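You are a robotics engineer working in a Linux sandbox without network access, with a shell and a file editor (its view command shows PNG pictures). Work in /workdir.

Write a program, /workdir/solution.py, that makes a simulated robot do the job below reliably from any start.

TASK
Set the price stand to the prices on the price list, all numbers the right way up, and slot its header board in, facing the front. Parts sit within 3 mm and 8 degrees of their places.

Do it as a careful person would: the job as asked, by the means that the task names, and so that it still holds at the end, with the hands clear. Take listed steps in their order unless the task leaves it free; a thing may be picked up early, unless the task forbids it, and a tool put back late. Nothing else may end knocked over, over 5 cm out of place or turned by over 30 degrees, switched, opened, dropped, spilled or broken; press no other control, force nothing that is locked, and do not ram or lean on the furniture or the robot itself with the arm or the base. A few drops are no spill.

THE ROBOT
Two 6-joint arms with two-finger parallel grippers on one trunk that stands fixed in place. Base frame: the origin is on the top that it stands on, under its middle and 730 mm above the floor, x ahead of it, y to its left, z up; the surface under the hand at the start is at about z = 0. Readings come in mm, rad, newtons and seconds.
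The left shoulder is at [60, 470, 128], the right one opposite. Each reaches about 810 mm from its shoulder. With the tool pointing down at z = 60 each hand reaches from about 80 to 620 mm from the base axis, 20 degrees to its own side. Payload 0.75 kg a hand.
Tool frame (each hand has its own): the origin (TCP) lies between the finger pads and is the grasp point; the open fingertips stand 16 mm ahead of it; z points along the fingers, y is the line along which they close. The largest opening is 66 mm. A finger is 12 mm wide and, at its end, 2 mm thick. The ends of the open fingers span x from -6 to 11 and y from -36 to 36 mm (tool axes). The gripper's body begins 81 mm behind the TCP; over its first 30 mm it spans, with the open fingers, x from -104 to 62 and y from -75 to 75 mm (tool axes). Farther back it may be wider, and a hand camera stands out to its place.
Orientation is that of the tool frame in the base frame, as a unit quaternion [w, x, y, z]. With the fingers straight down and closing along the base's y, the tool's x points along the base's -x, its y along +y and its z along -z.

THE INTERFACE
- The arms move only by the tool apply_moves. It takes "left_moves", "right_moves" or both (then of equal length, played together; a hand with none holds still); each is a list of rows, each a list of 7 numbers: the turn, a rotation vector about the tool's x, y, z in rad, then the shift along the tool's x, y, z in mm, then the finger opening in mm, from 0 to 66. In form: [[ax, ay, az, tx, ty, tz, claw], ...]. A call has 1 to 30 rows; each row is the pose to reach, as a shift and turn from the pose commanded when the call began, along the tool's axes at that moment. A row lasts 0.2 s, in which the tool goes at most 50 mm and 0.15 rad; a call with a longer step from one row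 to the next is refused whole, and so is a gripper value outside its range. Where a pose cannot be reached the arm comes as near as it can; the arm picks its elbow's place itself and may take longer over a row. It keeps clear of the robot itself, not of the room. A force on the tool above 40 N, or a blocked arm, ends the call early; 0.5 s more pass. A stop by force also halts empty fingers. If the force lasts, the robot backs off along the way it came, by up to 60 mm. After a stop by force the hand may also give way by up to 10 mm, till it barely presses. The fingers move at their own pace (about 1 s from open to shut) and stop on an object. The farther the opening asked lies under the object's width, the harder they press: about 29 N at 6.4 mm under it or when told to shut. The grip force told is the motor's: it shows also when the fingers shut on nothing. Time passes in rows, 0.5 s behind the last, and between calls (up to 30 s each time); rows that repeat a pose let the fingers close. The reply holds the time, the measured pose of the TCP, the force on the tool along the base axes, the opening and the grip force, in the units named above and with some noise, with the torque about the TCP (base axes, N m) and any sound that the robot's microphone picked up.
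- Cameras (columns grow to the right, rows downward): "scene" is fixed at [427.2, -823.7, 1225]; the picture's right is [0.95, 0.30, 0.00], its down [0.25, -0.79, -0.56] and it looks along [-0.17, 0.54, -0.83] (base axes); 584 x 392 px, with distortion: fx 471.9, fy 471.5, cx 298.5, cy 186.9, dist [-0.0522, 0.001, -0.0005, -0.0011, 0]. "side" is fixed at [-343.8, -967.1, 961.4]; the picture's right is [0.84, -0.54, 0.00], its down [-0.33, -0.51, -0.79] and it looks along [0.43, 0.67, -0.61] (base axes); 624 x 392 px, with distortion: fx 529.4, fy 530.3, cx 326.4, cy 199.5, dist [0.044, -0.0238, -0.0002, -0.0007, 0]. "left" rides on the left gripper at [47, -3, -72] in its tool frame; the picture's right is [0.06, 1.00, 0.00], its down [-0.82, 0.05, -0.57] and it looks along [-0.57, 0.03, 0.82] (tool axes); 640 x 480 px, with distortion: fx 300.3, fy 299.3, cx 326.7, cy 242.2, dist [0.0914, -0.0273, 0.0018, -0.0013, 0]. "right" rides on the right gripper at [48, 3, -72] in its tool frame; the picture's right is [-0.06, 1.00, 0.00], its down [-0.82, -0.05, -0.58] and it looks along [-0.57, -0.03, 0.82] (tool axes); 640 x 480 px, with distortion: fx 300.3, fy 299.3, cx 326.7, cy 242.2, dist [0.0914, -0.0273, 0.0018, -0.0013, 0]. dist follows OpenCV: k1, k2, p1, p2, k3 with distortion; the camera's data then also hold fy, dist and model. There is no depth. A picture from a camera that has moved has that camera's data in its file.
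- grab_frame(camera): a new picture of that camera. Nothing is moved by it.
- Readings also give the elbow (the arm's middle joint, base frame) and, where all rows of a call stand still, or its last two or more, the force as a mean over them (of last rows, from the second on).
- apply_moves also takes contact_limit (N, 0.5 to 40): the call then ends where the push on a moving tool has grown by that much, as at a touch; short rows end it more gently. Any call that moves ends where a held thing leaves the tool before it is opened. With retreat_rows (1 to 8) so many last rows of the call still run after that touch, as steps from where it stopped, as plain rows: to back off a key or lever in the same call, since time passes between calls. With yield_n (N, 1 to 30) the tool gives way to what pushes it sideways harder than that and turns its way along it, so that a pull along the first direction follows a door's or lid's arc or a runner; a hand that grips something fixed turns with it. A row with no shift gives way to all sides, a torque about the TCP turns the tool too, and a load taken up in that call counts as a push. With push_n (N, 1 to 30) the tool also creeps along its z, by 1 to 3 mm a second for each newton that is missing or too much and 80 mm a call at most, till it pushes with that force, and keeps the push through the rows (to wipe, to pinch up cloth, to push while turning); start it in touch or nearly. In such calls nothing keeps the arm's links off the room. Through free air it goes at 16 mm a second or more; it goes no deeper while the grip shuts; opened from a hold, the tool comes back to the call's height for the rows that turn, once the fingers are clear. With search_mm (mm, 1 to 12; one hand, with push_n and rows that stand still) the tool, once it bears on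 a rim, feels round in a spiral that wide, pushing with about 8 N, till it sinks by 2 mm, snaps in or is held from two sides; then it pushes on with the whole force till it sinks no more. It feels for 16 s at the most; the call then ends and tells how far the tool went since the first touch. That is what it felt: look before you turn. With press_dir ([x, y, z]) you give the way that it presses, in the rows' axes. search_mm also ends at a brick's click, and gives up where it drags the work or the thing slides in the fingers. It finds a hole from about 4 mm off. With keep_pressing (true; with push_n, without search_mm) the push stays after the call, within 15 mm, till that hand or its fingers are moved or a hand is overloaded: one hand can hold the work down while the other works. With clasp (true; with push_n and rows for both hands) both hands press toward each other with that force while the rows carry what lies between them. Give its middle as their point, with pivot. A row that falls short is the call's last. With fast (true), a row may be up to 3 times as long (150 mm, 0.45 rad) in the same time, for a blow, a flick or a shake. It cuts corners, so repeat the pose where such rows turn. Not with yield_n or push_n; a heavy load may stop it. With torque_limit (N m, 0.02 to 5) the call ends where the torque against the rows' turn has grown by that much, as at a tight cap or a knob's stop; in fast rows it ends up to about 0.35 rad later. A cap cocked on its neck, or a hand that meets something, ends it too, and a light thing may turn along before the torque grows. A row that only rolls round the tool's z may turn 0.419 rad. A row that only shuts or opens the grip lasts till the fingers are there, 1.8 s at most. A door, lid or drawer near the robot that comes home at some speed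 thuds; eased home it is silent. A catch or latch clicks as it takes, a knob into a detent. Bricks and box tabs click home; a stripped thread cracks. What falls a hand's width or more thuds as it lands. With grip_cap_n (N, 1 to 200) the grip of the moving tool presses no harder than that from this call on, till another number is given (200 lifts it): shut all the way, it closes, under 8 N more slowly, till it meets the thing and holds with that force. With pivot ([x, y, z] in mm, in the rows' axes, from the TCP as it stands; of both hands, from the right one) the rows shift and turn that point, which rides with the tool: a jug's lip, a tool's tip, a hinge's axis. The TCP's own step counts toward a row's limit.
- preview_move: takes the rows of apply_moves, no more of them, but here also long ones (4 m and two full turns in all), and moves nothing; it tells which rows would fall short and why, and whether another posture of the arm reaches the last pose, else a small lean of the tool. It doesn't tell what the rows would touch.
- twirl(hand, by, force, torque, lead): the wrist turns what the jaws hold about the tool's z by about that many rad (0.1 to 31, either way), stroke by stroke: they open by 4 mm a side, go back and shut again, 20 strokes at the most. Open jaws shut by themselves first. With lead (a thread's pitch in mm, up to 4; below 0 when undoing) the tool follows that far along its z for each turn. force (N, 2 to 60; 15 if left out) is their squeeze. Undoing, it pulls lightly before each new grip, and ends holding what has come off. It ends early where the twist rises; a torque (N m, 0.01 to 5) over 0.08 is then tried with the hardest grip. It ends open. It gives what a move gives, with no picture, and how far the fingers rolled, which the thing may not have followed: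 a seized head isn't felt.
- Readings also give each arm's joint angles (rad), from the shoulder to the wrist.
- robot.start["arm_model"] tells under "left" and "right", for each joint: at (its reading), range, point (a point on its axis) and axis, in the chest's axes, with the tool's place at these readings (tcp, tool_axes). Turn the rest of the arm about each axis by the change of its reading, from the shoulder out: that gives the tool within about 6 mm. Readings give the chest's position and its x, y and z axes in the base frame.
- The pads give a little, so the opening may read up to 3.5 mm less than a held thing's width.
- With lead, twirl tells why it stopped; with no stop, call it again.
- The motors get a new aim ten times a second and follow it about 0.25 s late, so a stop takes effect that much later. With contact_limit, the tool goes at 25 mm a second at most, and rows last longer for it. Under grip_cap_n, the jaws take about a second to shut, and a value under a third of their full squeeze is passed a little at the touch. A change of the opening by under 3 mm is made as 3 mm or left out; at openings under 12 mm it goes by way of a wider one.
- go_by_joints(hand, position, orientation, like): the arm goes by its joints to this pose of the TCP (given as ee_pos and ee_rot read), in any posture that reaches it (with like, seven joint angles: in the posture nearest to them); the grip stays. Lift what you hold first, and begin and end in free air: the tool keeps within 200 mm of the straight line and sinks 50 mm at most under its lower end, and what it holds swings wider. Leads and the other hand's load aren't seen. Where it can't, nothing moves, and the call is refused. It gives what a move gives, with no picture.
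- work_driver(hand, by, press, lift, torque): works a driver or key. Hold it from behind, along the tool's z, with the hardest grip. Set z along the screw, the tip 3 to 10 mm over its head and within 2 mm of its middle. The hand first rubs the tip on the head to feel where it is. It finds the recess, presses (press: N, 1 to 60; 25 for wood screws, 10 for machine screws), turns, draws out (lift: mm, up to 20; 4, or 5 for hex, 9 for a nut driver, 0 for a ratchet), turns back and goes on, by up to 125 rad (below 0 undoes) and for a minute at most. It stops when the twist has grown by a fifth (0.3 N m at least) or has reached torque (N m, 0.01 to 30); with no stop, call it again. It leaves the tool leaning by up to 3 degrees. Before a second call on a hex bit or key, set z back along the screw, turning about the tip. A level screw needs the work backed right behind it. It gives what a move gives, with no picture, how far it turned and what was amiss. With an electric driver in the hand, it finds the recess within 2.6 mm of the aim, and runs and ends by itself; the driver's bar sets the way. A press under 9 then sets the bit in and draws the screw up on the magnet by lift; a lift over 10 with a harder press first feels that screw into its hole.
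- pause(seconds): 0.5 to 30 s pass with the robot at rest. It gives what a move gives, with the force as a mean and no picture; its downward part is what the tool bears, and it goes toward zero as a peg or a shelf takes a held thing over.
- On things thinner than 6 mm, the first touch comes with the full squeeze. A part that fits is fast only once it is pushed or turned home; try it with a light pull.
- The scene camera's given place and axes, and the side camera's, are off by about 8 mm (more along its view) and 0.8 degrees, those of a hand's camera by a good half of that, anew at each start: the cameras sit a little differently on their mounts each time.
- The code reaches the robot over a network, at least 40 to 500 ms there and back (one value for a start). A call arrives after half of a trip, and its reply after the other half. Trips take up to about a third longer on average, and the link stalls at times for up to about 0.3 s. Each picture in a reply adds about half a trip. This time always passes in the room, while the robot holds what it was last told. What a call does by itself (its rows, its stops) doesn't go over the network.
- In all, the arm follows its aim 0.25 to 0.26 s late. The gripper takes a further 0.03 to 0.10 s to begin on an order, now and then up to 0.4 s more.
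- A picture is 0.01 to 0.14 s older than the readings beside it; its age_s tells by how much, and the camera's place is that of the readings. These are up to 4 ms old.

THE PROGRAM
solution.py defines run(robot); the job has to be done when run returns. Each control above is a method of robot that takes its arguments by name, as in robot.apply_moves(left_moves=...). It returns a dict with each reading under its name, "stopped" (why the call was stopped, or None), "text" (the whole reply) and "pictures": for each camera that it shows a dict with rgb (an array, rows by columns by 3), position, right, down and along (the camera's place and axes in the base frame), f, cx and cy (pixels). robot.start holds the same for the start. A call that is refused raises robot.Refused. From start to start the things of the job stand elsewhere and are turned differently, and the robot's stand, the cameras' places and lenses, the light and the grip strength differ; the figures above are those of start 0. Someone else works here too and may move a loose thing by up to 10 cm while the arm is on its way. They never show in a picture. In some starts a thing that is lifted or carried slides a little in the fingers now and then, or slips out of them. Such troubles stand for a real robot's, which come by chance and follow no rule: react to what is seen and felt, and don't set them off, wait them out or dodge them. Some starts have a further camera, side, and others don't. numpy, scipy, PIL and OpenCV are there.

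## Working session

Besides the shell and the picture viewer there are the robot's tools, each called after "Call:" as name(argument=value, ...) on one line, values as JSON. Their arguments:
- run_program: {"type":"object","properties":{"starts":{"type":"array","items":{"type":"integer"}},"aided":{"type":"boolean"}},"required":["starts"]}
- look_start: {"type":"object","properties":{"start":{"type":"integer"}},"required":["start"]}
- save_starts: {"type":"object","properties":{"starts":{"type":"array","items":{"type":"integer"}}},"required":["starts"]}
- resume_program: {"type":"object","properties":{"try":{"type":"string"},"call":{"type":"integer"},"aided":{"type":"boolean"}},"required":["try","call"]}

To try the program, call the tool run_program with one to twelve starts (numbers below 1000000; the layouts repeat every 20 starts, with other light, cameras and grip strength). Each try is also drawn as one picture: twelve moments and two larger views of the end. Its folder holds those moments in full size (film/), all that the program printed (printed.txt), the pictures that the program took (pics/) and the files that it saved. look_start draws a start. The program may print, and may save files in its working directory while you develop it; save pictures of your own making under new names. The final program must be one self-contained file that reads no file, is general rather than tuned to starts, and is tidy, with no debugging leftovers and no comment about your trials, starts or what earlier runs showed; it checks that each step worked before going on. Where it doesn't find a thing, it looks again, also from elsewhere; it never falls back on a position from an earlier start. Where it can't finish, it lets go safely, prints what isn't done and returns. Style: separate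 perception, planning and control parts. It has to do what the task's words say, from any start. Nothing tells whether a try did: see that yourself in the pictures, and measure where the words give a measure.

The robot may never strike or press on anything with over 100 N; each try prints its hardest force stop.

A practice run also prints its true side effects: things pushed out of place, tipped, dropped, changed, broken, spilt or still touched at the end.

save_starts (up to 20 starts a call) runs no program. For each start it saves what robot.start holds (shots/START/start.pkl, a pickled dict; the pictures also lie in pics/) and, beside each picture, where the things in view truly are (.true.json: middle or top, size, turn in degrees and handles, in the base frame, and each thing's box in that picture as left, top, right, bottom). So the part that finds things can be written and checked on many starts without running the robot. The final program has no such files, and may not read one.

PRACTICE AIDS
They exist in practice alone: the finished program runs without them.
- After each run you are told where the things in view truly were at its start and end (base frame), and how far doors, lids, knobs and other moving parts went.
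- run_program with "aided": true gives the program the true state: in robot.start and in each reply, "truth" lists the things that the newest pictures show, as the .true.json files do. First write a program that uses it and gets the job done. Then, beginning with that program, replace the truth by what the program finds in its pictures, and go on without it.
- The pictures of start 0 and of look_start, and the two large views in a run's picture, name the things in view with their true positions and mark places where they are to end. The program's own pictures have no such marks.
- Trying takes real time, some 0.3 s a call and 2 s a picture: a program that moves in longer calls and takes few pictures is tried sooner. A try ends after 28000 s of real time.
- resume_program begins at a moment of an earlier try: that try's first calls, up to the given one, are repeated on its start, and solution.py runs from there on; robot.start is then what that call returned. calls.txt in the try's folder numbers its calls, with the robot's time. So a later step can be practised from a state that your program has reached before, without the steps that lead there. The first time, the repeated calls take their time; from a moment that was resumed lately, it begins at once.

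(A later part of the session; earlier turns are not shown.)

```bash
cd /workdir && cat parts/00_head.py parts/10_geometry.py parts/20_pictures.py
```

```text
"""Sets a price stand to the prices on the price list and slots its header board in.

Lengths are in mm and angles in rad. Poses are 4x4 matrices in the base frame unless
their name says otherwise.
"""
import copy
import itertools
import math
from contextlib import suppress
from dataclasses import dataclass, field
from functools import cache, cached_property

import cv2
import numpy as np
from numpy.linalg import norm
from scipy.ndimage import binary_opening
from scipy.optimize import linear_sum_assignment
from scipy.spatial.transform import Rotation
# ======================================================================
# Geometry
# ======================================================================

UP = np.array([0.0, 0.0, 1.0])
DEG = math.pi / 180


def pose(rotation=None, position=(0, 0, 0)):
    """A 4x4 rigid transform."""
    out = np.eye(4)
    if rotation is not None:
        out[:3, :3] = rotation
    out[:3, 3] = position
    return out


def turn(vector):
    return cv2.Rodrigues(np.array(vector, float))[0]


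def turn_vector(rotation):
    skew = np.array([rotation[2, 1] - rotation[1, 2], rotation[0, 2] - rotation[2, 0],
                     rotation[1, 0] - rotation[0, 1]]) / 2
    sine, cosine = norm(skew), (np.trace(rotation) - 1) / 2
    if cosine < -0.99:
        return Rotation.from_matrix(rotation).as_rotvec()
    return skew if sine < 1e-12 else skew * math.atan2(sine, cosine) / sine


def shift(x=0.0, y=0.0, z=0.0):
    return pose(None, (x, y, z))


def flat_pose(x, y, yaw, z=0.0):
    return pose(turn((0, 0, yaw)), (x, y, z))


def yaw_of(frame):
    return math.atan2(frame[1, 0] - frame[0, 1], frame[0, 0] + frame[1, 1])


def tilt_of(frame):
    return math.acos(np.clip(frame[2, 2], -1, 1))


def inverse(frame):
    return pose(frame[:3, :3].T, -frame[:3, :3].T @ frame[:3, 3])


def twist(vector):
    """The transform of a 6-vector: rotation vector, then shift."""
    return pose(turn(vector[:3]), vector[3:6])


def untwist(frame):
    return np.concatenate([turn_vector(frame[:3, :3]), frame[:3, 3]])


def adjoint(frame):
    """Turns a twist that is given in `frame` into the same motion in that frame's parent."""
    x, y, z = frame[:3, 3]
    out = np.zeros((6, 6))
    out[:3, :3] = out[3:, 3:] = frame[:3, :3]
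    out[3:, :3] = np.array([[0, -z, y], [z, 0, -x], [-y, x, 0]]) @ frame[:3, :3]
    return out


def raised(frame, height):
    return shift(0, 0, height) @ frame


def between(one, other, part):
    step = turn_vector(one[:3, :3].T @ other[:3, :3])
    return pose(one[:3, :3] @ turn(part * step), (1 - part) * one[:3, 3] + part * other[:3, 3])


def apart(one, other):
    """The distance and the angle between two poses."""
    return norm(one[:3, 3] - other[:3, 3]), norm(turn_vector(one[:3, :3].T @ other[:3, :3]))


def close(one, other, distance, degrees):
    gap, angle = apart(one, other)
    return gap <= distance and angle <= degrees * DEG


def spread(turning, shifting):
    """The covariance of a twist, from standard deviations in degrees and mm."""
    return np.diag(np.concatenate([np.broadcast_to(turning, 3) * DEG, np.broadcast_to(shifting, 3)]) ** 2)


def spread_about(frame, turning, shifting):
    """The same for a twist about the origin and along the axes of `frame`."""
    return adjoint(frame) @ spread(turning, shifting) @ adjoint(frame).T


def blend(place, doubt, measured, information):
    """A pose and its covariance after a measurement of it."""
    doubt = np.linalg.inv(np.linalg.inv(doubt) + information)
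    return place @ twist(doubt @ information @ untwist(inverse(place) @ measured)), doubt


def carry(frame, points):
    return np.asarray(points, float) @ frame[:3, :3].T + frame[:3, 3]


def unit(vectors):
    return vectors / np.maximum(norm(vectors, axis=-1, keepdims=True), 1e-12)


def wrap(angle):
    return (angle + math.pi) % (2 * math.pi) - math.pi


def nearest_rotation(matrix):
    u, _, v = np.linalg.svd(matrix)
    return u @ v


def grid(*axes):
    return np.stack(np.meshgrid(*axes, indexing="ij"), -1).reshape(-1, len(axes)).astype(float)


class Solid:
    """The convex body between two polygons whose corners correspond."""

    def __init__(self, bottom, top):
        self.corners, count = np.vstack([bottom, top]).astype(float), len(bottom)
        self.faces = [tuple(range(count)), tuple(range(count, 2 * count))]
        self.faces += [(k, (k + 1) % count, count + (k + 1) % count, count + k) for k in range(count)]
        first, second, third = (self.corners[[face[k] for face in self.faces]] for k in range(3))
        self.middle = self.corners.mean(0)
        self.radius = norm(self.corners - self.middle, axis=1).max()
        normals = unit(np.cross(second - first, third - second))
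        self.normals = normals * np.sign((normals * (first - self.middle)).sum(1, keepdims=True))
        self.offsets = (self.normals @ self.corners.T).max(1)

    @classmethod
    def box(cls, low, high):
        ring = ((low[0], low[1]), (high[0], low[1]), (high[0], high[1]), (low[0], high[1]))
        return cls(*([(x, y, z) for x, y in ring] for z in (low[2], high[2])))

    @classmethod
    def octagon(cls, half_width, height):
        ring = [turn((0, 0, angle * DEG))[:, 0] * half_width / math.cos(22.5 * DEG) for angle in np.arange(22.5, 360, 45)]
        return cls(ring, ring + height * UP)

    @cached_property
    def wire(self):
        """Points along all edges."""
        spacing = np.clip(self.radius / 9, 4, 14)
        return np.vstack([np.linspace(a, b, 2 + int(math.dist(a, b) / spacing))[1:-1] for a, b, _, _ in self.ridges()]
                         + [self.corners])

    def distance(self, points):
        """Distance to the nearest face's plane; negative inside."""
        return (points @ self.normals.T - self.offsets).max(-1)

    def hides(self, points, eye, margin):
        """Whether the body, grown by the margin, lies between the points and the eye."""
        gap = self.offsets + margin - points @ self.normals.T
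        rate = (eye - points) @ self.normals.T
        crossing = gap / np.where(np.abs(rate) < 1e-9, 1e-9, rate)
        enters = np.where(rate < 0, crossing, 0).max(1)
        leaves = np.where(rate >= 0, crossing, 1).min(1)
        return np.maximum(enters, 0) < np.minimum(leaves, 1)

    def ridges(self):
        """Each edge's two ends and the normals of its two faces."""
        sides = {}
        for normal, face in zip(self.normals, self.faces):
            for ends in zip(face, face[1:] + face[:1]):
                sides.setdefault(tuple(sorted(ends)), []).append(normal)
        return [(self.corners[a], self.corners[b], *normals) for (a, b), normals in sides.items()]


class Kinematics:
    """One arm. Its six angles are waist, upper arm and elbow pitch, forearm roll,
    wrist pitch and wrist roll, all zero with the arm stretched out along x."""

    USED = [0, 1, 3, 4, 5, 6]
    AXES = np.array([[0, 0, 1], [0, 1, 0], [0, 1, 0], [1, 0, 0], [0, 1, 0], [1, 0, 0]], float)
    FLANGE = np.array([[0, 0, 1], [0, 1, 0], [-1, 0, 0]], float)

    def __init__(self, model, chest_height):
        point, axis = np.array(model["point"])[self.USED], np.array(model["axis"])[self.USED]
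        tool_axes = np.array(model["tool_axes"]).T
        self.shoulder = point[1] + chest_height * UP
        self.upper, self.fore = norm(point[2] - point[1]), norm(point[4] - point[2])
        self.hand = (np.array(model["tcp"]) - point[4]) @ tool_axes
        angles = self.solve(pose(tool_axes, np.array(model["tcp"]) + chest_height * UP))
        self.sign = np.sign((self.chain(angles)[2] * axis).sum(1))
        self.zero = wrap(angles - self.sign * np.array(model["at"])[self.USED])
        self.limits = np.sort(self.sign[:, None] * np.array(model["range"])[self.USED] + self.zero[:, None])

    def from_readings(self, readings):
        return self.zero + self.sign * np.array(readings)[self.USED]

    def chain(self, angles):
        """The tool's pose, and a point on each joint's axis and that axis."""
        rotation, position = np.eye(3), self.shoulder
        points, axes = [], []
        for angle, axis, length in zip(angles, self.AXES, (0, self.upper, self.fore, 0, 0, 0)):
            points.append(position)
            axes.append(rotation @ axis)
            rotation = rotation @ turn(axis * angle)
            position = position + length * rotation[:, 0]
        rotation = rotation @ self.FLANGE
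        return pose(rotation, position + rotation @ self.hand), np.array(points), np.array(axes)

    def tool(self, angles):
        return self.chain(angles)[0]

    def slack(self, angles):
        """How much farther the arm could stretch."""
        return self.upper + self.fore - math.hypot(self.upper + self.fore * math.cos(angles[2]),
                                                   self.fore * math.sin(angles[2]))

    def solve(self, tool):
        """The angles for a pose, elbow up; for a pose out of reach, the stretched arm's."""
        wrist = carry(tool, -self.hand) - self.shoulder
        waist = math.atan2(wrist[1], wrist[0])
        bend = math.acos(np.clip((wrist @ wrist - self.upper ** 2 - self.fore ** 2)
                                 / (2 * self.upper * self.fore), -1, 1))
        lift = (-math.atan2(wrist[2], math.hypot(wrist[0], wrist[1]))
                - math.atan2(self.fore * math.sin(bend), self.upper + self.fore * math.cos(bend)))
        rest = (turn((0, 0, waist)) @ turn((0, lift + bend, 0))).T @ tool[:3, :3] @ self.FLANGE.T
        return np.array([waist, lift, bend, math.atan2(rest[1, 0], -rest[2, 0]),
                         math.acos(np.clip(rest[0, 0], -1, 1)), math.atan2(rest[0, 1], rest[0, 2])])
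# ======================================================================
# Perception: pictures, and fitting a model's edges to them
# ======================================================================

RED, GREEN, BLUE = np.eye(3)
WOOD_SHADE = np.array([1.2, 0.8, 0.0])


class View:
    """One picture and its lens; `robot` lists the loads and arm parts that may be in the way."""

    def __init__(self, picture):
        self.rgb = np.asarray(picture["rgb"], np.float32)
        self.focal = np.array([picture["f"], picture.get("fy", picture["f"])])
        self.centre = np.array([picture["cx"], picture["cy"]])
        self.distortion = np.array(picture.get("dist", np.zeros(5)), float)
        axes = np.column_stack([picture["right"], picture["down"], picture["along"]])
        self.told = pose(nearest_rotation(axes), picture["position"])
        self.camera = self.told
        self.covered = np.zeros(self.rgb.shape[:2], np.uint8)
        self.white = np.ones(3, np.float32)
        self.robot = []

    @cached_property
    def smooth(self):
        return cv2.GaussianBlur(self.rgb, (0, 0), 0.7)

    def _tint(self, one, other):
        balanced = cv2.GaussianBlur(self.rgb / self.white, (0, 0), 1.2)
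        return (balanced[..., one] - balanced[..., other]) / (balanced[..., one] + balanced[..., other] + 8)

    @cached_property
    def redness(self):
        return self._tint(0, 1)

    @cached_property
    def woodness(self):
        """Per pixel, from 0 for grey, cream or black to 1 for brown."""
        return np.clip((self.redness - 0.04) / 0.06, 0, 1)

    @cached_property
    def creaminess(self):
        """Per pixel, from 0 for grey, brown, green or black to 1 for cream, in light or shade."""
        lit, yellowness = self.smooth[..., 1] > 0.1 * np.percentile(self.smooth[::4, ::4, 1], 85), self._tint(1, 2)
        glaring = self.smooth[..., :2].min(2) > 250
        return (np.clip((yellowness - 0.015) / 0.02, glaring, 1) * (lit & (self.redness > -0.02))
                * np.clip((0.06 + 0.3 * yellowness - self.redness) / 0.03, 0, 1))

    def project(self, points):
        """Pixels of points that are given in the camera's frame."""
        flat = np.clip(points[..., :2] / np.maximum(points[..., 2:], 1e-3), -50, 50)
        x, y = flat[..., 0], flat[..., 1]
        k1, k2, p1, p2, _ = self.distortion
        square = np.minimum(x * x + y * y, 2.0)
        scale = 1 + k1 * square + k2 * square ** 2
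        return np.stack([x * scale + 2 * p1 * x * y + p2 * (square + 2 * x * x),
                         y * scale + 2 * p2 * x * y + p1 * (square + 2 * y * y)], -1) * self.focal + self.centre

    def pixels(self, points):
        """Pixels of points that are given in the base frame."""
        return self.project(carry(inverse(self.camera), points))

    def rays(self, pixels):
        """Lines of sight in the camera's frame, scaled to depth 1."""
        matrix = np.array([[self.focal[0], 0, self.centre[0]], [0, self.focal[1], self.centre[1]], [0, 0, 1]])
        flat = cv2.undistortPoints(np.array(pixels, float).reshape(-1, 1, 2), matrix, self.distortion)[:, 0]
        return np.column_stack([flat, np.ones(len(flat))])

    def at_height(self, pixels, height):
        """Where lines of sight meet a level plane."""
        ways, eye = self.rays(pixels) @ self.camera[:3, :3].T, self.camera[:3, 3]
        return eye + ways * ((height - eye[2]) / np.minimum(ways[:, 2:], -1e-3))

    def silhouette(self, solids):
        """The pixels that some (solid, pose) take up."""
        mask = np.zeros_like(self.covered)
        for solid, place in solids:
            points = carry(inverse(self.camera) @ place, solid.wire)
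            if (points[:, 2] > 20).any():
                cv2.fillConvexPoly(mask, cv2.convexHull(self.project(points[points[:, 2] > 20]).astype(np.int32)), 1)
        return mask

    def shows(self, pixels, margin=2):
        height, width = self.covered.shape
        u, v = pixels[..., 0], pixels[..., 1]
        inside = (u >= margin) & (u <= width - 1 - margin) & (v >= margin + 1) & (v <= height - 1 - margin)
        return inside & (self.covered[np.clip(v, 0, height - 1).astype(int), np.clip(u, 0, width - 1).astype(int)] == 0)


def colour_cast(views):
    """A camera's colour of grey, which is what most of its pictures show."""
    colours = np.vstack([view.smooth[::8, ::8][view.covered[::8, ::8] == 0] for view in views])
    colours = colours[colours[:, 1] > 0.8 * np.median(colours[:, 1])]
    return np.median(colours / colours[:, 1:2], 0)


def sample(image, pixels):
    """The image's values at any array of pixel positions."""
    flat = np.asarray(pixels, np.float32).reshape(-1, 2)
    count = len(flat)
    padded = np.zeros((count // 1024 + 1, 1024, 2), np.float32)
    padded.reshape(-1, 2)[:count] = flat
    values = cv2.remap(image, padded, None, cv2.INTER_LINEAR, borderMode=cv2.BORDER_REPLICATE)
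    return values.reshape((-1,) + image.shape[2:])[:count].reshape(pixels.shape[:-1] + image.shape[2:])


def disc(size):
    return cv2.getStructuringElement(cv2.MORPH_ELLIPSE, (size, size))


def standardised(values):
    """Rows with zero mean and unit length, so that dot products are correlations."""
    return unit(values - values.mean(-1, keepdims=True))


PRINTED, OUTLINE, CREASE, STROKE = range(4)


class Edges:
    """Points along a model's edges.

    PRINTED edges and bright STROKEs lie in one face. An OUTLINE counts where just one
    of its two faces is seen, a CREASE where both are. `colour` weighs red, green and
    blue into a value that rises toward `rising`, or either way where that is zero.
    The true edges may lie off the model's by its `play`.
    """

    def __init__(self, lines, play=0.0):
        self.play, rows = play, []
        for group, (start, end, count, kind, rising, colour, faces) in enumerate(lines):
            start, end = np.array(start, float), np.array(end, float)
            for part in (np.arange(count) + 1) / (count + 1):
                rows.append((start + part * (end - start), unit(end - start), kind, rising, colour,
                             faces[0], faces[-1], group))
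        (self.points, self.along, self.kind, self.rising, self.colour,
         self.face, self.other_face, self.group) = (np.array(column) for column in zip(*rows))

    def facing(self, eye):
        sight = unit(eye - self.points)
        one, other = (sight * self.face).sum(1), (sight * self.other_face).sum(1)
        least, most = np.minimum(one, other), np.maximum(one, other)
        return np.where(self.kind == OUTLINE, (least < 0) & (most > 0.08), least > 0.15)


def rectangle(corner, first, second, spacing, inward, colour):
    """The four PRINTED lines of a rectangle whose normal is first x second."""
    corner, first, second = (np.array(v, float) for v in (corner, first, second))
    normal = unit(np.cross(first, second))
    sides = [(corner, first, second), (corner + second, first, -second),
             (corner, second, first), (corner + first, second, -first)]
    return [(start, start + run, max(1, round(norm(run) / spacing)), PRINTED, inward * unit(across), colour, [normal])
            for start, run, across in sides]


@dataclass
class Matches:
    """For each edge point in view, the strongest edges of the picture across it."""
    index: np.ndarray
    pixels: np.ndarray
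    normals: np.ndarray
    offsets: np.ndarray
    strengths: np.ndarray


def match_edges(view, edges, seen_as, reach, screens=()):
    """Searches `reach` pixels across the edges of a model that lies at `seen_as` in the
    camera's frame. Screens are (solid, its pose in the model's frame, margin)."""
    eye = inverse(seen_as)[:3, 3]
    points = carry(seen_as, edges.points)
    pixels = view.project(points)
    usable = edges.facing(eye) & (points[:, 2] > 20) & view.shows(pixels, 3)
    for solid, place, margin in screens:
        local = inverse(place)
        usable[usable] = ~solid.hides(carry(local, edges.points[usable]), carry(local, eye), margin)
    index = np.flatnonzero(usable)
    points, pixels = points[index], pixels[index]
    along = unit(view.project(points + 0.1 * edges.along[index] @ seen_as[:3, :3].T) - pixels)
    normals = np.column_stack([-along[:, 1], along[:, 0]])
    side = (normals * (view.project(points + 0.1 * edges.rising[index] @ seen_as[:3, :3].T) - pixels)).sum(1)
    normals[side < 0] *= -1

    steps = np.arange(-reach - 3.5, reach + 3.6, 0.5)
    patch = (pixels[:, None, None] + steps[:, None, None] * normals[:, None, None]
             + np.array([-1.5, 0, 1.5])[:, None] * along[:, None, None])
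    profile = (sample(view.smooth, patch).mean(2) * edges.colour[index, None]).sum(-1)
    slope = profile[:, 8:-4] - profile[:, 4:-8]
    ridge = profile[:, 6:-6] - (profile[:, 12:] + profile[:, :-12]) / 2 - np.abs(profile[:, 12:] - profile[:, :-12]) / 2
    signed = edges.rising[index].any(1)[:, None]
    response = np.where((edges.kind[index] == STROKE)[:, None], ridge, np.where(signed, slope, np.abs(slope)))

    before, at, after = response[:, :-2], response[:, 1:-1], response[:, 2:]
    free = view.shows(patch[:, 7:-7, 1], 1)
    strengths = np.where((at >= before) & (at > after) & (at > 2.5) & free, at, 0)
    offsets = steps[7:-7] + 0.25 * (before - after) / np.minimum(before - 2 * at + after, -1e-3)
    best = np.argsort(-strengths, 1)[:, :3]
    return Matches(index, pixels, normals, np.take_along_axis(offsets, best, 1), np.take_along_axis(strengths, best, 1))


def pixel_slopes(view, seen_as, points):
    """Pixels of model points, and how they move with a twist of the model in its own frame."""
    moves = np.concatenate([np.cross(np.eye(3), points[:, None]) * 1e-4,
                            np.broadcast_to(np.eye(3) * 1e-2, (len(points), 3, 3))], 1)
    pixels = view.project(carry(seen_as, points))
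    moved = view.project(carry(seen_as, points[:, None] + moves))
    return pixels, (moved - pixels[:, None]) / np.repeat([1e-4, 1e-2], 3)[:, None]


@dataclass
class Fit:
    """A model's pose in a camera's frame, with the information matrix of a twist of it."""
    seen_as: np.ndarray
    information: np.ndarray
    visible: np.ndarray
    agreeing: np.ndarray

    @property
    def share(self):
        return len(self.agreeing) / max(len(self.visible), 1)

    def information_with(self, doubt):
        """The information that is left with some further covariance."""
        return np.linalg.solve(np.eye(6) + self.information @ doubt, self.information)


def fit_edges(view, edges, guess, doubt, reaches, screens=(), start=None):
    """Refines the pose `guess`, of covariance `doubt`, with ever shorter searches."""
    seen_as, stiffness = guess if start is None else start, np.linalg.inv(doubt)
    for reach in reaches:
        found = match_edges(view, edges, seen_as, reach, screens)
        if len(found.index) < 6:
            return Fit(seen_as, np.zeros((6, 6)), found.index, found.index[:0])
        rows = np.arange(len(found.index))
        trust = np.minimum(found.strengths / 12, 1) * found.strengths / np.maximum(found.strengths[:, :1], 1e-6)
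        for scale in np.maximum(reach * np.array([0.6, 0.4, 0.25, 0.15]), 0.6):
            pixels, slopes = pixel_slopes(view, seen_as, edges.points[found.index])
            slopes = (slopes * found.normals[:, None]).sum(-1)
            misses = found.offsets - ((pixels - found.pixels) * found.normals).sum(1)[:, None]
            weights = trust / (1 + (misses / (1.5 * scale)) ** 2) ** 2
            choice = weights.argmax(1)
            miss, weight = misses[rows, choice], weights[rows, choice] / scale ** 2
            information = slopes.T @ (slopes * weight[:, None])
            pull = slopes.T @ (weight * miss) + stiffness @ untwist(inverse(seen_as) @ guess)
            seen_as = seen_as @ twist(np.linalg.solve(information + stiffness, pull))
    near = np.abs(miss) < np.maximum(1.2, edges.play * norm(slopes[:, 3:], axis=1))
    return Fit(seen_as, information, found.index, found.index[near & (trust[rows, choice] > 0.15)])


def doubt_of(seen_as, camera_doubt):
    """The covariance that a camera's own doubt gives to the pose of a thing it sees."""
    transfer = adjoint(inverse(seen_as))
    return transfer @ camera_doubt @ transfer.T


def gather(views, images, points, normal):
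    """The images' mean at points of a surface, each view weighed by how finely it shows them."""
    total, weights = 0.0, 0.0
    for view, image in zip(views, images):
        seen = carry(inverse(view.camera), points)
        pixels = view.project(seen)
        fineness = np.maximum((view.camera[:3, 3] - points) @ normal, 0) * 9e4 / np.maximum(seen[..., 2], 60) ** 3
        weight = fineness * (view.shows(pixels) & (seen[..., 2] > 40))
        total, weights = total + weight * sample(image, pixels), weights + weight
    return (total / (weights + 0.02)).astype(np.float32)


class Shape:
    """A large thing of known shape that stands level on the table. Its `probes` are points
    at which its `evidence` counts for or against it."""

    screens = ()
    FACE, REST_HEIGHT = UP, 0.0

    def track(self, view, place, doubt, reaches, screens=()):
        """Fits the thing near where it is thought to be; None if it isn't there."""
        guess = inverse(view.camera) @ place
        screens = [(solid, inverse(place) @ where, margin) for solid, where, margin in screens]
        fit = fit_edges(view, self.edges, guess, doubt, reaches, [*self.screens, *screens])
        return fit if self.proves(fit) else None

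    def candidates(self, views, count):
        """The poses at which the probes gather the most evidence."""
        cell = 4.0
        border = math.ceil(norm(self.probes[:, :2], axis=1).max() / cell)
        xs, ys = np.arange(60, 720, cell), np.arange(-560, 560, cell)
        wide = [axis[0] + cell * (np.arange(len(axis) + 2 * border) - border) for axis in (xs, ys)]
        images = [self.evidence(view) for view in views]
        maps = {height: cv2.blur(gather(views, images, grid(*wide, [height + self.REST_HEIGHT]), self.FACE)
                                 .reshape(len(wide[0]), -1), (3, 3)) for height in set(self.probes[:, 2])}
        peaks = []
        for yaw in np.arange(0, 360, 4) * DEG:
            cells = np.round(carry(flat_pose(0, 0, yaw), self.probes)[:, :2] / cell).astype(int) + border
            score = np.zeros((len(xs), len(ys)), np.float32)
            for (i, j), height, weight in zip(cells, self.probes[:, 2], self.probe_weights):
                cv2.scaleAdd(maps[height][i:i + len(xs), j:j + len(ys)], float(weight), score, score)
            i, j = np.unravel_index(score.argmax(), score.shape)
            peaks.append((score[i, j], xs[i], ys[j], yaw, self.REST_HEIGHT))
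        chosen = []
        for score, *peak in sorted(peaks, reverse=True):
            if score > 0 and not any(close(flat_pose(*peak), other, 30, 10) for other in chosen):
                chosen.append(flat_pose(*peak))
        return chosen[:count]
```

```bash
cd /workdir && cat parts/25_hand.py parts/30_stand.py parts/36_blocks.py parts/38_strays.py parts/39_table.py
```

```text
# ======================================================================
# Perception: the fingers in their own camera
# ======================================================================

TIP_REACH = 16.0
PAD_MIDDLE = 2.4
PAD_GIVE = 1.2


def finger_outline(side, opening):
    """A finger as its camera sees it, in the tool frame: up its inner edge, across its tip,
    down its outer edge and out along its root."""
    return np.array([(-24.2, 6.1, -44), (-2.55, 0, TIP_REACH), (7.3, 0, TIP_REACH), (7.3, 2.15, TIP_REACH),
                     (16.5, 21.4, -29), (17.5, 90, -31)]) * (1, side, 1) + (0, side * opening / 2, 0)


def cover_fingers(view, mount, opening, margin):
    """Marks the pixels that the fingers hide; `mount` is the camera's pose in the tool frame."""
    mask = np.zeros_like(view.covered)
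    for side in (-1, 1):
        pixels = view.project(carry(inverse(mount), finger_outline(side, opening)))
        ends = [(pixels[-1, 0], 2000), pixels[0] + 8 * (pixels[0] - pixels[1])]
        cv2.fillPoly(mask, [np.vstack([pixels, ends]).round().astype(np.int32)], 1)
    view.covered = cv2.dilate(mask, disc(2 * margin + 1))


def locate_fingers(views, told_mount, opening):
    """The camera's true pose in the tool frame, from what stays dark in all its pictures."""
    brightest = np.max([np.minimum(view.smooth.max(2), 110) for view in views], 0)
    still = copy.copy(views[0])
    still.smooth, still.covered = np.dstack([brightest] * 3), np.zeros_like(still.covered)
    lines = []
    for side in (-1, 1):
        root, heel, toe, rim, knee, _ = finger_outline(side, opening)
        lines += [(heel, toe, 8, PRINTED, (0, -side, 0), GREEN, [-UP]),
                  (rim, (rim + 2 * knee) / 3, 14, PRINTED, (1, 0, 0), GREEN, [-UP]),
                  (heel, (heel + 2 * root) / 3, 14, PRINTED, (0, -side, 0), GREEN, [-UP])]
    edges, guess = Edges(lines), inverse(told_mount)
    fit = max((fit_edges(still, edges, guess, spread(0.5, 6), (20, 12, 6, 3, 2), start=guess @ shift(*offset))
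               for offset in grid((-6, 0, 6), (-6, 0, 6), (-4, 4))), key=lambda fit: len(fit.agreeing))
    return fit if fit.share > 0.75 else None
# ======================================================================
# Perception: the price stand
# ======================================================================

SLOT = "slot"


class Stand(Shape):
    """The stand's shape. Its frame lies on the table, x along the rows and y to the back.
    Rows count from the front, columns from the units' hole."""

    NAME = "price stand"
    HALF_WIDTH, HALF_DEPTH, ROW_DEPTH, ROWS, COLUMNS = 108.0, 109.0, 48.0, 4, 4
    HEIGHTS = (16.8, 26.0, 35.2, 44.4, 56.0)
    HOLE, HOLE_DEPTH = 23.2, 8.0
    LABEL = (60.0, 24.0)
    SLOT_SIZE, SLOT_DEPTH = (121.0, 6.0), 12.0
    SLOT_MOUTH = shift(0, 96, 56)

    def __init__(self):
        self.fronts = [row * self.ROW_DEPTH - self.HALF_DEPTH for row in range(self.ROWS + 1)]
        self.solids = [Solid.box((-self.HALF_WIDTH, front, 0), (self.HALF_WIDTH, self.HALF_DEPTH, height))
                       for front, height in zip(self.fronts, self.HEIGHTS)]
        self.label_solid = Solid.box((*np.divide(self.LABEL, -2), -1), (*np.divide(self.LABEL, 2), 0))
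        self.screens = [(step, np.eye(4), -0.3) for step in self.solids]
        self.edges = Edges(self._outline() + self._markings())
        self.probes, self.probe_weights = self._probes()

    def mouth(self, row, column):
        """The middle of a hole's rim."""
        return shift(70 - 31 * column, self.fronts[row] + 24, self.HEIGHTS[row])

    def seat(self, hole):
        """The middle of a hole's or the slot's floor."""
        return raised(self.SLOT_MOUTH, -self.SLOT_DEPTH) if hole == SLOT else raised(self.mouth(*hole), -self.HOLE_DEPTH)

    def label(self, row):
        return shift(-71.5, self.fronts[row] + 20, self.HEIGHTS[row] + 0.2)

    def _outline(self):
        w, d, none = self.HALF_WIDTH, self.HALF_DEPTH, np.zeros(3)
        ridges = [((-w, -d, 0), (w, -d, 0), (0, -1, 0), -UP), ((-w, d, 0), (w, d, 0), (0, 1, 0), -UP),
                  ((-w, d, self.HEIGHTS[-1]), (w, d, self.HEIGHTS[-1]), (0, 1, 0), UP),
                  ((-w, -d, self.HEIGHTS[0]), (w, -d, self.HEIGHTS[0]), (0, -1, 0), UP)]
        for side in (-1, 1):
            ridges.append(((side * w, -d, 0), (side * w, d, 0), (side, 0, 0), -UP))
            for front, back, height in zip(self.fronts, self.fronts[1:] + [d], self.HEIGHTS):
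                ridges.append(((side * w, front, height), (side * w, back, height), (side, 0, 0), UP))
        return [(a, b, round(math.dist(a, b) / 8), OUTLINE, none + one + other, BLUE - 0.6 * RED, [none + one, other])
                for a, b, one, other in ridges]

    def _markings(self, filled=()):
        def patch(middle, size, spacing, inward, colour):
            return rectangle(middle[:3, 3] - (size[0] / 2, size[1] / 2, 0), (size[0], 0, 0), (0, size[1], 0),
                             spacing, inward, colour)

        lines = patch(self.SLOT_MOUTH, self.SLOT_SIZE, 7, -1, WOOD_SHADE)
        yen = [(88.9, 15, 88.9, 28.5, 4), (101.1, 15, 101.1, 28.5, 4), (95, 22, 95, 28.5, 1),
               (88.9, 28.5, 101.1, 28.5, 4), (88.9, 22, 101.1, 22, 4)]
        for row, (front, height) in enumerate(zip(self.fronts[:-1], self.HEIGHTS)):
            lines += patch(self.label(row), self.LABEL, 5, 1, GREEN)
            for column in range(self.COLUMNS):
                if (row, column) in filled:
                    corner, right, _, behind = carry(self.seat((row, column)), BLOCK.solid.corners[4:])
                    lines += rectangle(corner, right - corner, behind - corner, 8, 1, GREEN)
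                elif column < self.COLUMNS - 1:
                    lines += patch(self.mouth(row, column), (self.HOLE, self.HOLE), 5, -1, WOOD_SHADE)
            lines += [((x0, front + y0, height + 0.2), (x1, front + y1, height + 0.2), count, STROKE,
                       np.zeros(3), GREEN, [UP]) for x0, y0, x1, y1, count in yen]
        return lines

    def _probes(self):
        wood, paper = [grid(np.linspace(-98, 98, 9), [98], [self.HEIGHTS[-1]])], []
        for front, height in zip(self.fronts[:-1], self.HEIGHTS):
            wood += [grid([-37, 86, 105], [front + 20], [height]),
                     grid(np.linspace(-98, 98, 6), [front + 2, front + 38], [height])]
            paper.append(grid([-95, -71, -48], [front + 14, front + 26], [height]))
        wood, paper = np.vstack(wood), np.vstack(paper)
        return np.vstack([wood, paper]), np.repeat([1.0, -1.5], [len(wood), len(paper)])

    @cache
    def filled(self, holes):
        """The stand with blocks in some holes: their tops make up for the marks they hide."""
        stand = copy.copy(self)
        stand.edges = Edges(self._outline() + self._markings(holes), self.HOLE / 2 - BLOCK.HALF)
        return stand

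    def evidence(self, view):
        return view.woodness - 0.5

    def proves(self, fit):
        marks = np.isin(self.edges.kind, (PRINTED, STROKE))
        return (marks[fit.agreeing].sum() >= max(20, 0.6 * marks[fit.visible].sum())
                and fit.share > 0.65 and len(fit.agreeing) >= 35)


STAND = Stand()
STRAY = "stray block"


class BlockShape:
    """A number block. Its frame lies in its foot, y toward the high back edge; the digit
    is printed on the sloping top, with a red line along the low front edge."""

    HALF, FRONT, BACK, CHAMFER_HEIGHT, SOLE_HALF = 11.0, 23.0, 32.0, 2.0, 9.7
    SLOPE = (BACK - FRONT) / (2 * HALF)
    LINE = np.array([(-7, -9.15), (7, -9.15), (7, -7.85), (-7, -7.85)])
    MIDDLE = np.array([0, 0, 14.0])

    def __init__(self):
        top = self.on_top(self.HALF * np.array([(-1, -1), (1, -1), (1, 1), (-1, 1)])) - 0.2 * UP
        foot = top * (1, 1, 0)
        self.solid = Solid(foot, top)
        self.lying = [pose(turn(np.cross(UP, side) * math.pi / 2), self.HALF * UP) @ shift(*-self.MIDDLE)
                      for side in self.solid.normals[2:]]
        waist = foot + self.CHAMFER_HEIGHT * UP
        chamfer = Solid(foot * self.SOLE_HALF / self.HALF, waist)
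        ridges = [ridge for ridge in Solid(waist, top).ridges() if ridge[1][2] > self.CHAMFER_HEIGHT]
        ridges += zip(waist, np.roll(waist, -1, 0), self.solid.normals[2:], chamfer.normals[2:])
        body = [(a, b, 8, kind, np.zeros(3), RED, [one, other]) for a, b, one, other in ridges
                for kind in (OUTLINE, CREASE)]
        sole = [(a, b, 8, kind, np.zeros(3), RED, [one, other]) for a, b, one, other in chamfer.ridges() if b[2] == 0
                for kind in (OUTLINE, CREASE)]
        self.edges = {digit: Edges(body + self._print_lines(loops + [self.LINE]))
                      for digit, loops in enumerate(DIGIT_OUTLINES)}
        self.edges[STRAY] = Edges(body + sole, 0.5)
        self.spots = grid(np.linspace(-8.75, 8.75, 26), np.linspace(-9.8, 9.8, 29))
        self.prints = {blur: np.array([self._drawn(loops + [self.LINE], blur) for loops in DIGIT_OUTLINES])
                       for blur in (0.45, 0.9)}
        self.line_print = self._drawn([self.LINE], 0.8)
        inks = np.array([self._drawn(loops, 0.45) for loops in DIGIT_OUTLINES])
        self.ink_middle = (inks @ self.spots / inks.sum(1, keepdims=True)).mean(0)

    def on_top(self, spots):
        height = (self.FRONT + self.BACK) / 2 + self.SLOPE * spots[..., 1:] + 0.2
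        return np.concatenate([spots, height], -1)

    def _print_lines(self, loops):
        normal, lines = self.solid.normals[1], []
        for loop in map(self.on_top, loops):
            for a, b in zip(loop, np.roll(loop, -1, 0)):
                if norm(b - a) > 1.25:
                    lines.append((a, b, max(1, round(norm(b - a) / 2.2)), PRINTED,
                                  unit(np.cross(b - a, normal)), GREEN, [normal]))
        return lines

    def _drawn(self, loops, blur):
        canvas = np.zeros((240, 240), np.float32)
        cv2.fillPoly(canvas, [np.round(loop * 10 + 120).astype(np.int32) for loop in loops], 1)
        return sample(cv2.GaussianBlur(canvas, (0, 0), 10 * blur), self.spots * 10 + 120)

    def read(self, view, seen_as):
        """How well each digit matches the print on a block's top."""
        pixels = view.project(carry(seen_as, self.on_top(self.spots)))
        shown = view.shows(pixels)
        if shown.mean() < 0.7:
            return np.zeros(10)
        shade = sample(view.smooth, pixels[shown])[:, 1]
        light = np.column_stack([np.ones(shown.sum()), self.spots[shown]])
        bright = shade > np.median(shade)
        ink = -shade / np.maximum(light @ np.linalg.lstsq(light[bright], shade[bright], rcond=None)[0], 1)
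        return np.max([standardised(prints[:, shown]) @ standardised(ink) for prints in self.prints.values()], 0)

    @staticmethod
    def _ink_marks(view):
        """The middles and areas of dark marks on a pale ground, the darkest first."""
        ground = cv2.morphologyEx(view.smooth, cv2.MORPH_CLOSE, np.ones((15, 15)))
        pale = (ground[..., 0] > 60) & (ground[..., 1] > 0.78 * ground[..., 0]) & (view.covered == 0)
        for darkness in (0.6, 0.78):
            ink = (view.smooth[..., 0] < darkness * ground[..., 0]) & pale
            _, _, stats, middles = cv2.connectedComponentsWithStats(ink.astype(np.uint8))
            yield from ((middle, area) for middle, area in zip(middles[1:], stats[1:, cv2.CC_STAT_AREA]) if area > 25)

    def find(self, view):
        """Upright blocks on the table, as (digit, how well it matches, Fit)."""
        found, spots = [], []
        for mark, area in self._ink_marks(view):
            spot, right, below = view.at_height([mark, mark + (1, 0), mark + (0, 1)], self.on_top(self.ink_middle)[2])
            pixel_area = norm(np.cross(right - spot, below - spot))
            if 18 < area * pixel_area < 190 and pixel_area < 2.2 and all(math.dist(spot, other) > 18 for other in spots):
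                if block := self._identify(view, spot):
                    found.append(block)
                    spots.append(spot)
        return found

    def track(self, view, digit, guess, doubt, starts=(np.eye(4),), screens=()):
        """Fits a block near the pose `guess` in the camera's frame; None if it isn't there."""
        best = None
        for start in starts:
            fit = fit_edges(view, self.edges[digit], guess, doubt, (8, 5, 3, 2), screens, guess @ start)
            if len(fit.agreeing) >= 30 and fit.share > (best.share if best else 0.6):
                best = fit
                if fit.share > 0.85:
                    break
        return best

    def _identify(self, view, spot):
        to_camera, top = inverse(view.camera), self.on_top(self.spots)

        def likeness(trials):
            poses = [to_camera @ flat_pose(*spot[:2], yaw, spot[2]) @ shift(*-self.on_top(self.ink_middle + (x, y)))
                     for yaw, x, y in trials]
            colours = sample(view.smooth, view.project(np.array([carry(trial, top) for trial in poses])))
            digits = standardised(-colours[..., 1]) @ standardised(self.prints[0.9]).T
            line = standardised(colours[..., 0] - colours[..., 1]) @ standardised(self.line_print)
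            return poses, digits + 0.3 * line[:, None]

        yaws = np.arange(0, 360, 8) * DEG
        rough = likeness(grid(yaws, [0], [0]))[1].max(1)
        peaks = np.flatnonzero((rough >= np.roll(rough, 1)) & (rough > np.roll(rough, -1)) & (rough > 0.4))
        best = None
        for peak in sorted(peaks, key=lambda k: -rough[k])[:3]:
            poses, scores = likeness(grid(yaws[peak] + np.array([-6, 0, 6]) * DEG, (-0.8, 0, 0.8), (-1.2, 0, 1.2)))
            trial, digit = np.unravel_index(scores.argmax(), scores.shape)
            if scores.max() < 0.62:
                continue
            fit = Fit(poses[trial], None, None, None)
            for reaches in ((3, 2), (2,)):
                fit = fit_edges(view, self.edges[digit], poses[trial], spread((4, 4, 8), (10, 10, 12)), reaches,
                                start=fit.seen_as)
                matches = self.read(view, fit.seen_as)
                digit = int(matches.argmax())
            if matches[digit] > 0.86 and fit.share > 0.7 and (best is None or matches[digit] > best[1]):
                best = (digit, matches[digit], fit)
        return best


BLOCK = BlockShape()
# ======================================================================
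# Perception: blocks that have fallen and lie anyhow
# ======================================================================

def stray_evidence(view, known):
    """Per pixel 1 for lit cream, -1 for other colours, and 0 where it is unclear or `known` cream solids lie."""
    cream, shade = view.creaminess.astype(np.float32), view.smooth[..., 1]
    lit = np.clip(shade / cv2.dilate(shade * cream + 1, np.ones((41, 41))) * 3 - 1.1, 0.1, 1)
    evidence = cream * (1 + lit) - 1
    evidence = np.where(cv2.dilate(view.silhouette(known), disc(5)), np.clip(evidence, -0.5, 0.15),
                        cv2.morphologyEx(evidence, cv2.MORPH_CLOSE, disc(7)))
    return evidence * (view.silhouette(view.robot) + view.covered == 0)


class Patch:
    """A picture's evidence round a point, on a plane square to the line of sight."""

    HALF, STEP = 60.0, 0.5

    def __init__(self, view, evidence, point, screens):
        eye = view.camera[:3, 3]
        sight, self.depth = unit(point - eye), norm(point - eye)
        right = unit(np.cross(view.camera[:3, 1], sight))
        self.frame = pose(np.column_stack([right, np.cross(sight, right), sight]), eye)
        axis = np.arange(-self.HALF, self.HALF, self.STEP)
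        points = carry(self.frame, grid(axis, axis, [self.depth]) * (1 - 16 / self.depth))
        pixels = view.pixels(points)
        values = sample(evidence, pixels) * view.shows(pixels)
        for solid, place in screens:
            values[solid.hides(carry(inverse(place), points), carry(inverse(place), eye), 0.0)] = 0
        self.sums = np.cumsum(values.reshape(len(axis), -1).T, 1) * self.STEP

    def within(self, corners):
        """The evidence in the silhouettes of many blocks, summed along their edges."""
        seen, faces = carry(inverse(self.frame), corners), np.array(BLOCK.solid.faces)
        flat = seen[..., :2] / seen[..., 2:] * self.depth + self.HALF
        start, end = flat[:, faces], flat[:, np.roll(faces, -1, 1)]
        rise = (end - start)[..., 1]
        sums = sample(self.sums, np.linspace(start, end, 11)[1::2] / self.STEP).mean(0)
        return ((sums * rise).sum(2) * np.sign(((start + end)[..., 0] * rise).sum(2))).sum(1) / 2


def silhouette_poses(patches, point):
    """Distinct block poses near a point whose silhouettes gather the most evidence, the best first."""
    def merit(turns, middles):
        corners = (BLOCK.solid.corners - BLOCK.MIDDLE) @ turns.transpose(0, 2, 1) + middles[:, None]
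        sunk = np.maximum(-1 - corners[..., 2].min(1), 0)
        return np.mean([patch.within(corners) for patch in patches], 0) - 20 * sunk

    chance, count = np.random.default_rng(0), 400
    turns = Rotation.from_quat(chance.normal(size=(count, 4))).as_matrix()
    middles = chance.normal(point, 6, (count, 3))
    merits = merit(turns, middles)
    for size in np.geomspace(4, 0.3, 120):
        new_turns = Rotation.from_rotvec(chance.normal(0, size / 12, (count, 3))).as_matrix() @ turns
        new_middles = chance.normal(middles + (middles[merits.argmax()] - middles) * size / 10, size / 2)
        new_merits = merit(new_turns, new_middles)
        better = new_merits > merits
        turns[better], middles[better], merits[better] = new_turns[better], new_middles[better], new_merits[better]
    found = []
    for k in np.argsort(-merits)[:150]:
        place = pose(turns[k], middles[k]) @ shift(*-BLOCK.MIDDLE)
        if not any(close(place, other, 8, 15) for other in found):
            found.append(place)
    return found


def refit_stray(view, place, doubt, solids, reaches=(5, 3, 2)):
    """A block's pose and its covariance after fitting its edges in one picture, and the Fit."""
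    screens = [(solid, inverse(place) @ where, -1.0) for solid, where in solids
               if solid.distance(carry(inverse(where), place[:3, 3])) < 60]
    fit = fit_edges(view, BLOCK.edges[STRAY], inverse(view.camera) @ place, doubt + VIEW_DOUBT, reaches, screens)
    return *blend(place, doubt, view.camera @ fit.seen_as, fit.information_with(VIEW_DOUBT)), fit


def settled(place):
    """The block laid flat on its lowest face, on the table or the step of about that height; None if it is far from that."""
    face = (BLOCK.solid.normals @ place[2, :3]).argmin()
    middle, down = carry(place, BLOCK.MIDDLE), place[:3, :3] @ BLOCK.solid.normals[face]
    heights = np.array((0, *STAND.HEIGHTS)) + BLOCK.solid.offsets[face] - BLOCK.solid.normals[face] @ BLOCK.MIDDLE
    height = heights[np.abs(heights - middle[2]).argmin()]
    if abs(height - middle[2]) > 4 or down[2] > -0.94:
        return None
    return pose(turn(np.cross(UP, down)) @ place[:3, :3], (*middle[:2], height)) @ shift(*-BLOCK.MIDDLE)


def fit_stray(views, point, solids, cream):
    """The pose of a block that several pictures show near a point; None if it isn't a block."""
    best, best_score = None, 0.0
    patches = [Patch(view, stray_evidence(view, cream), point, solids) for view in views]
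    loose = silhouette_poses(patches, point)[:20]
    for place, tilting, bonus in [(place, 6, 0.0) for place in loose] + [(settled(place), 0.3, 0.08) for place in loose]:
        if place is None:
            continue
        doubt = spread_about(pose(place[:3, :3].T, BLOCK.MIDDLE), (tilting, tilting, 6), (2, 2, 0.4 + tilting / 4))
        shares, prints = [], []
        for view in views * 2:
            place, doubt, fit = refit_stray(view, place, 1.5 * doubt, solids)
            shares.append(fit.share)
            if unit(inverse(fit.seen_as)[:3, 3] - 2 * BLOCK.MIDDLE) @ BLOCK.solid.normals[1] > 0.25:
                prints.append(BLOCK.read(view, fit.seen_as).max() - 0.5)
        share = np.mean(shares[len(views):])
        merit = np.mean([patch.within(carry(place, BLOCK.solid.corners)[None]) for patch in patches])
        score = bonus + share + merit / 300 + max(prints, default=0) / 2
        if share > 0.62 and merit > 180 and score > best_score:
            best, best_score = place, score
    return best
# ======================================================================
# Perception: where the table is bare
# ======================================================================

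class Table:
    """A grid of spots. Each counts as cluttered with low things until it has been seen bare
    or is next to something known."""

    XS, YS = np.arange(88, 540, 32), np.arange(-512, 513, 32)
    SPOTS = grid(XS, YS, [0])
    CLUTTER = Solid.box((-12, -12, 0), (12, 12, 28))
    SURROUNDINGS = grid(np.arange(-20, 21, 2), np.arange(-20, 21, 2), [0])

    def __init__(self):
        self.bare, self.cluttered = np.zeros(len(self.SPOTS), bool), np.ones(len(self.SPOTS), bool)

    def take_in(self, view, solids):
        shade = cv2.GaussianBlur(view.smooth[..., 1], (0, 0), 1.0)
        contrast = cv2.morphologyEx(shade, cv2.MORPH_GRADIENT, disc(5)) / (shade + 1)
        plain = (contrast < 0.12) & (shade > 45) & (np.abs(view.redness) < 0.04) & (view.creaminess < 0.5)
        points = carry(inverse(view.camera), self.SPOTS[:, None] + self.SURROUNDINGS)
        pixels = view.project(points)
        shown = view.shows(pixels) & (points[..., 2] > 50) & (norm(points, axis=-1) < 500)
        self.bare |= (shown & (sample(plain.astype(np.float32), pixels) > 0.5)).all(1)
        self.cluttered &= ~self.bare
        for solid, place in solids:
            self.cluttered &= solid.distance(carry(inverse(place), self.SPOTS)) > 36

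    def bare_spots(self):
        return self.SPOTS[self.bare, :2]

    def clutter(self):
        patches = binary_opening(self.cluttered.reshape(len(self.XS), -1), np.ones((2, 2)))
        return [(self.CLUTTER, shift(*spot)) for spot in self.SPOTS[patches.ravel()]]

    def is_clear_at(self, point):
        distances = norm((self.SPOTS - point)[:, :2], axis=1)
        return distances.min() < 70 and not self.cluttered[distances.argmin()]
```

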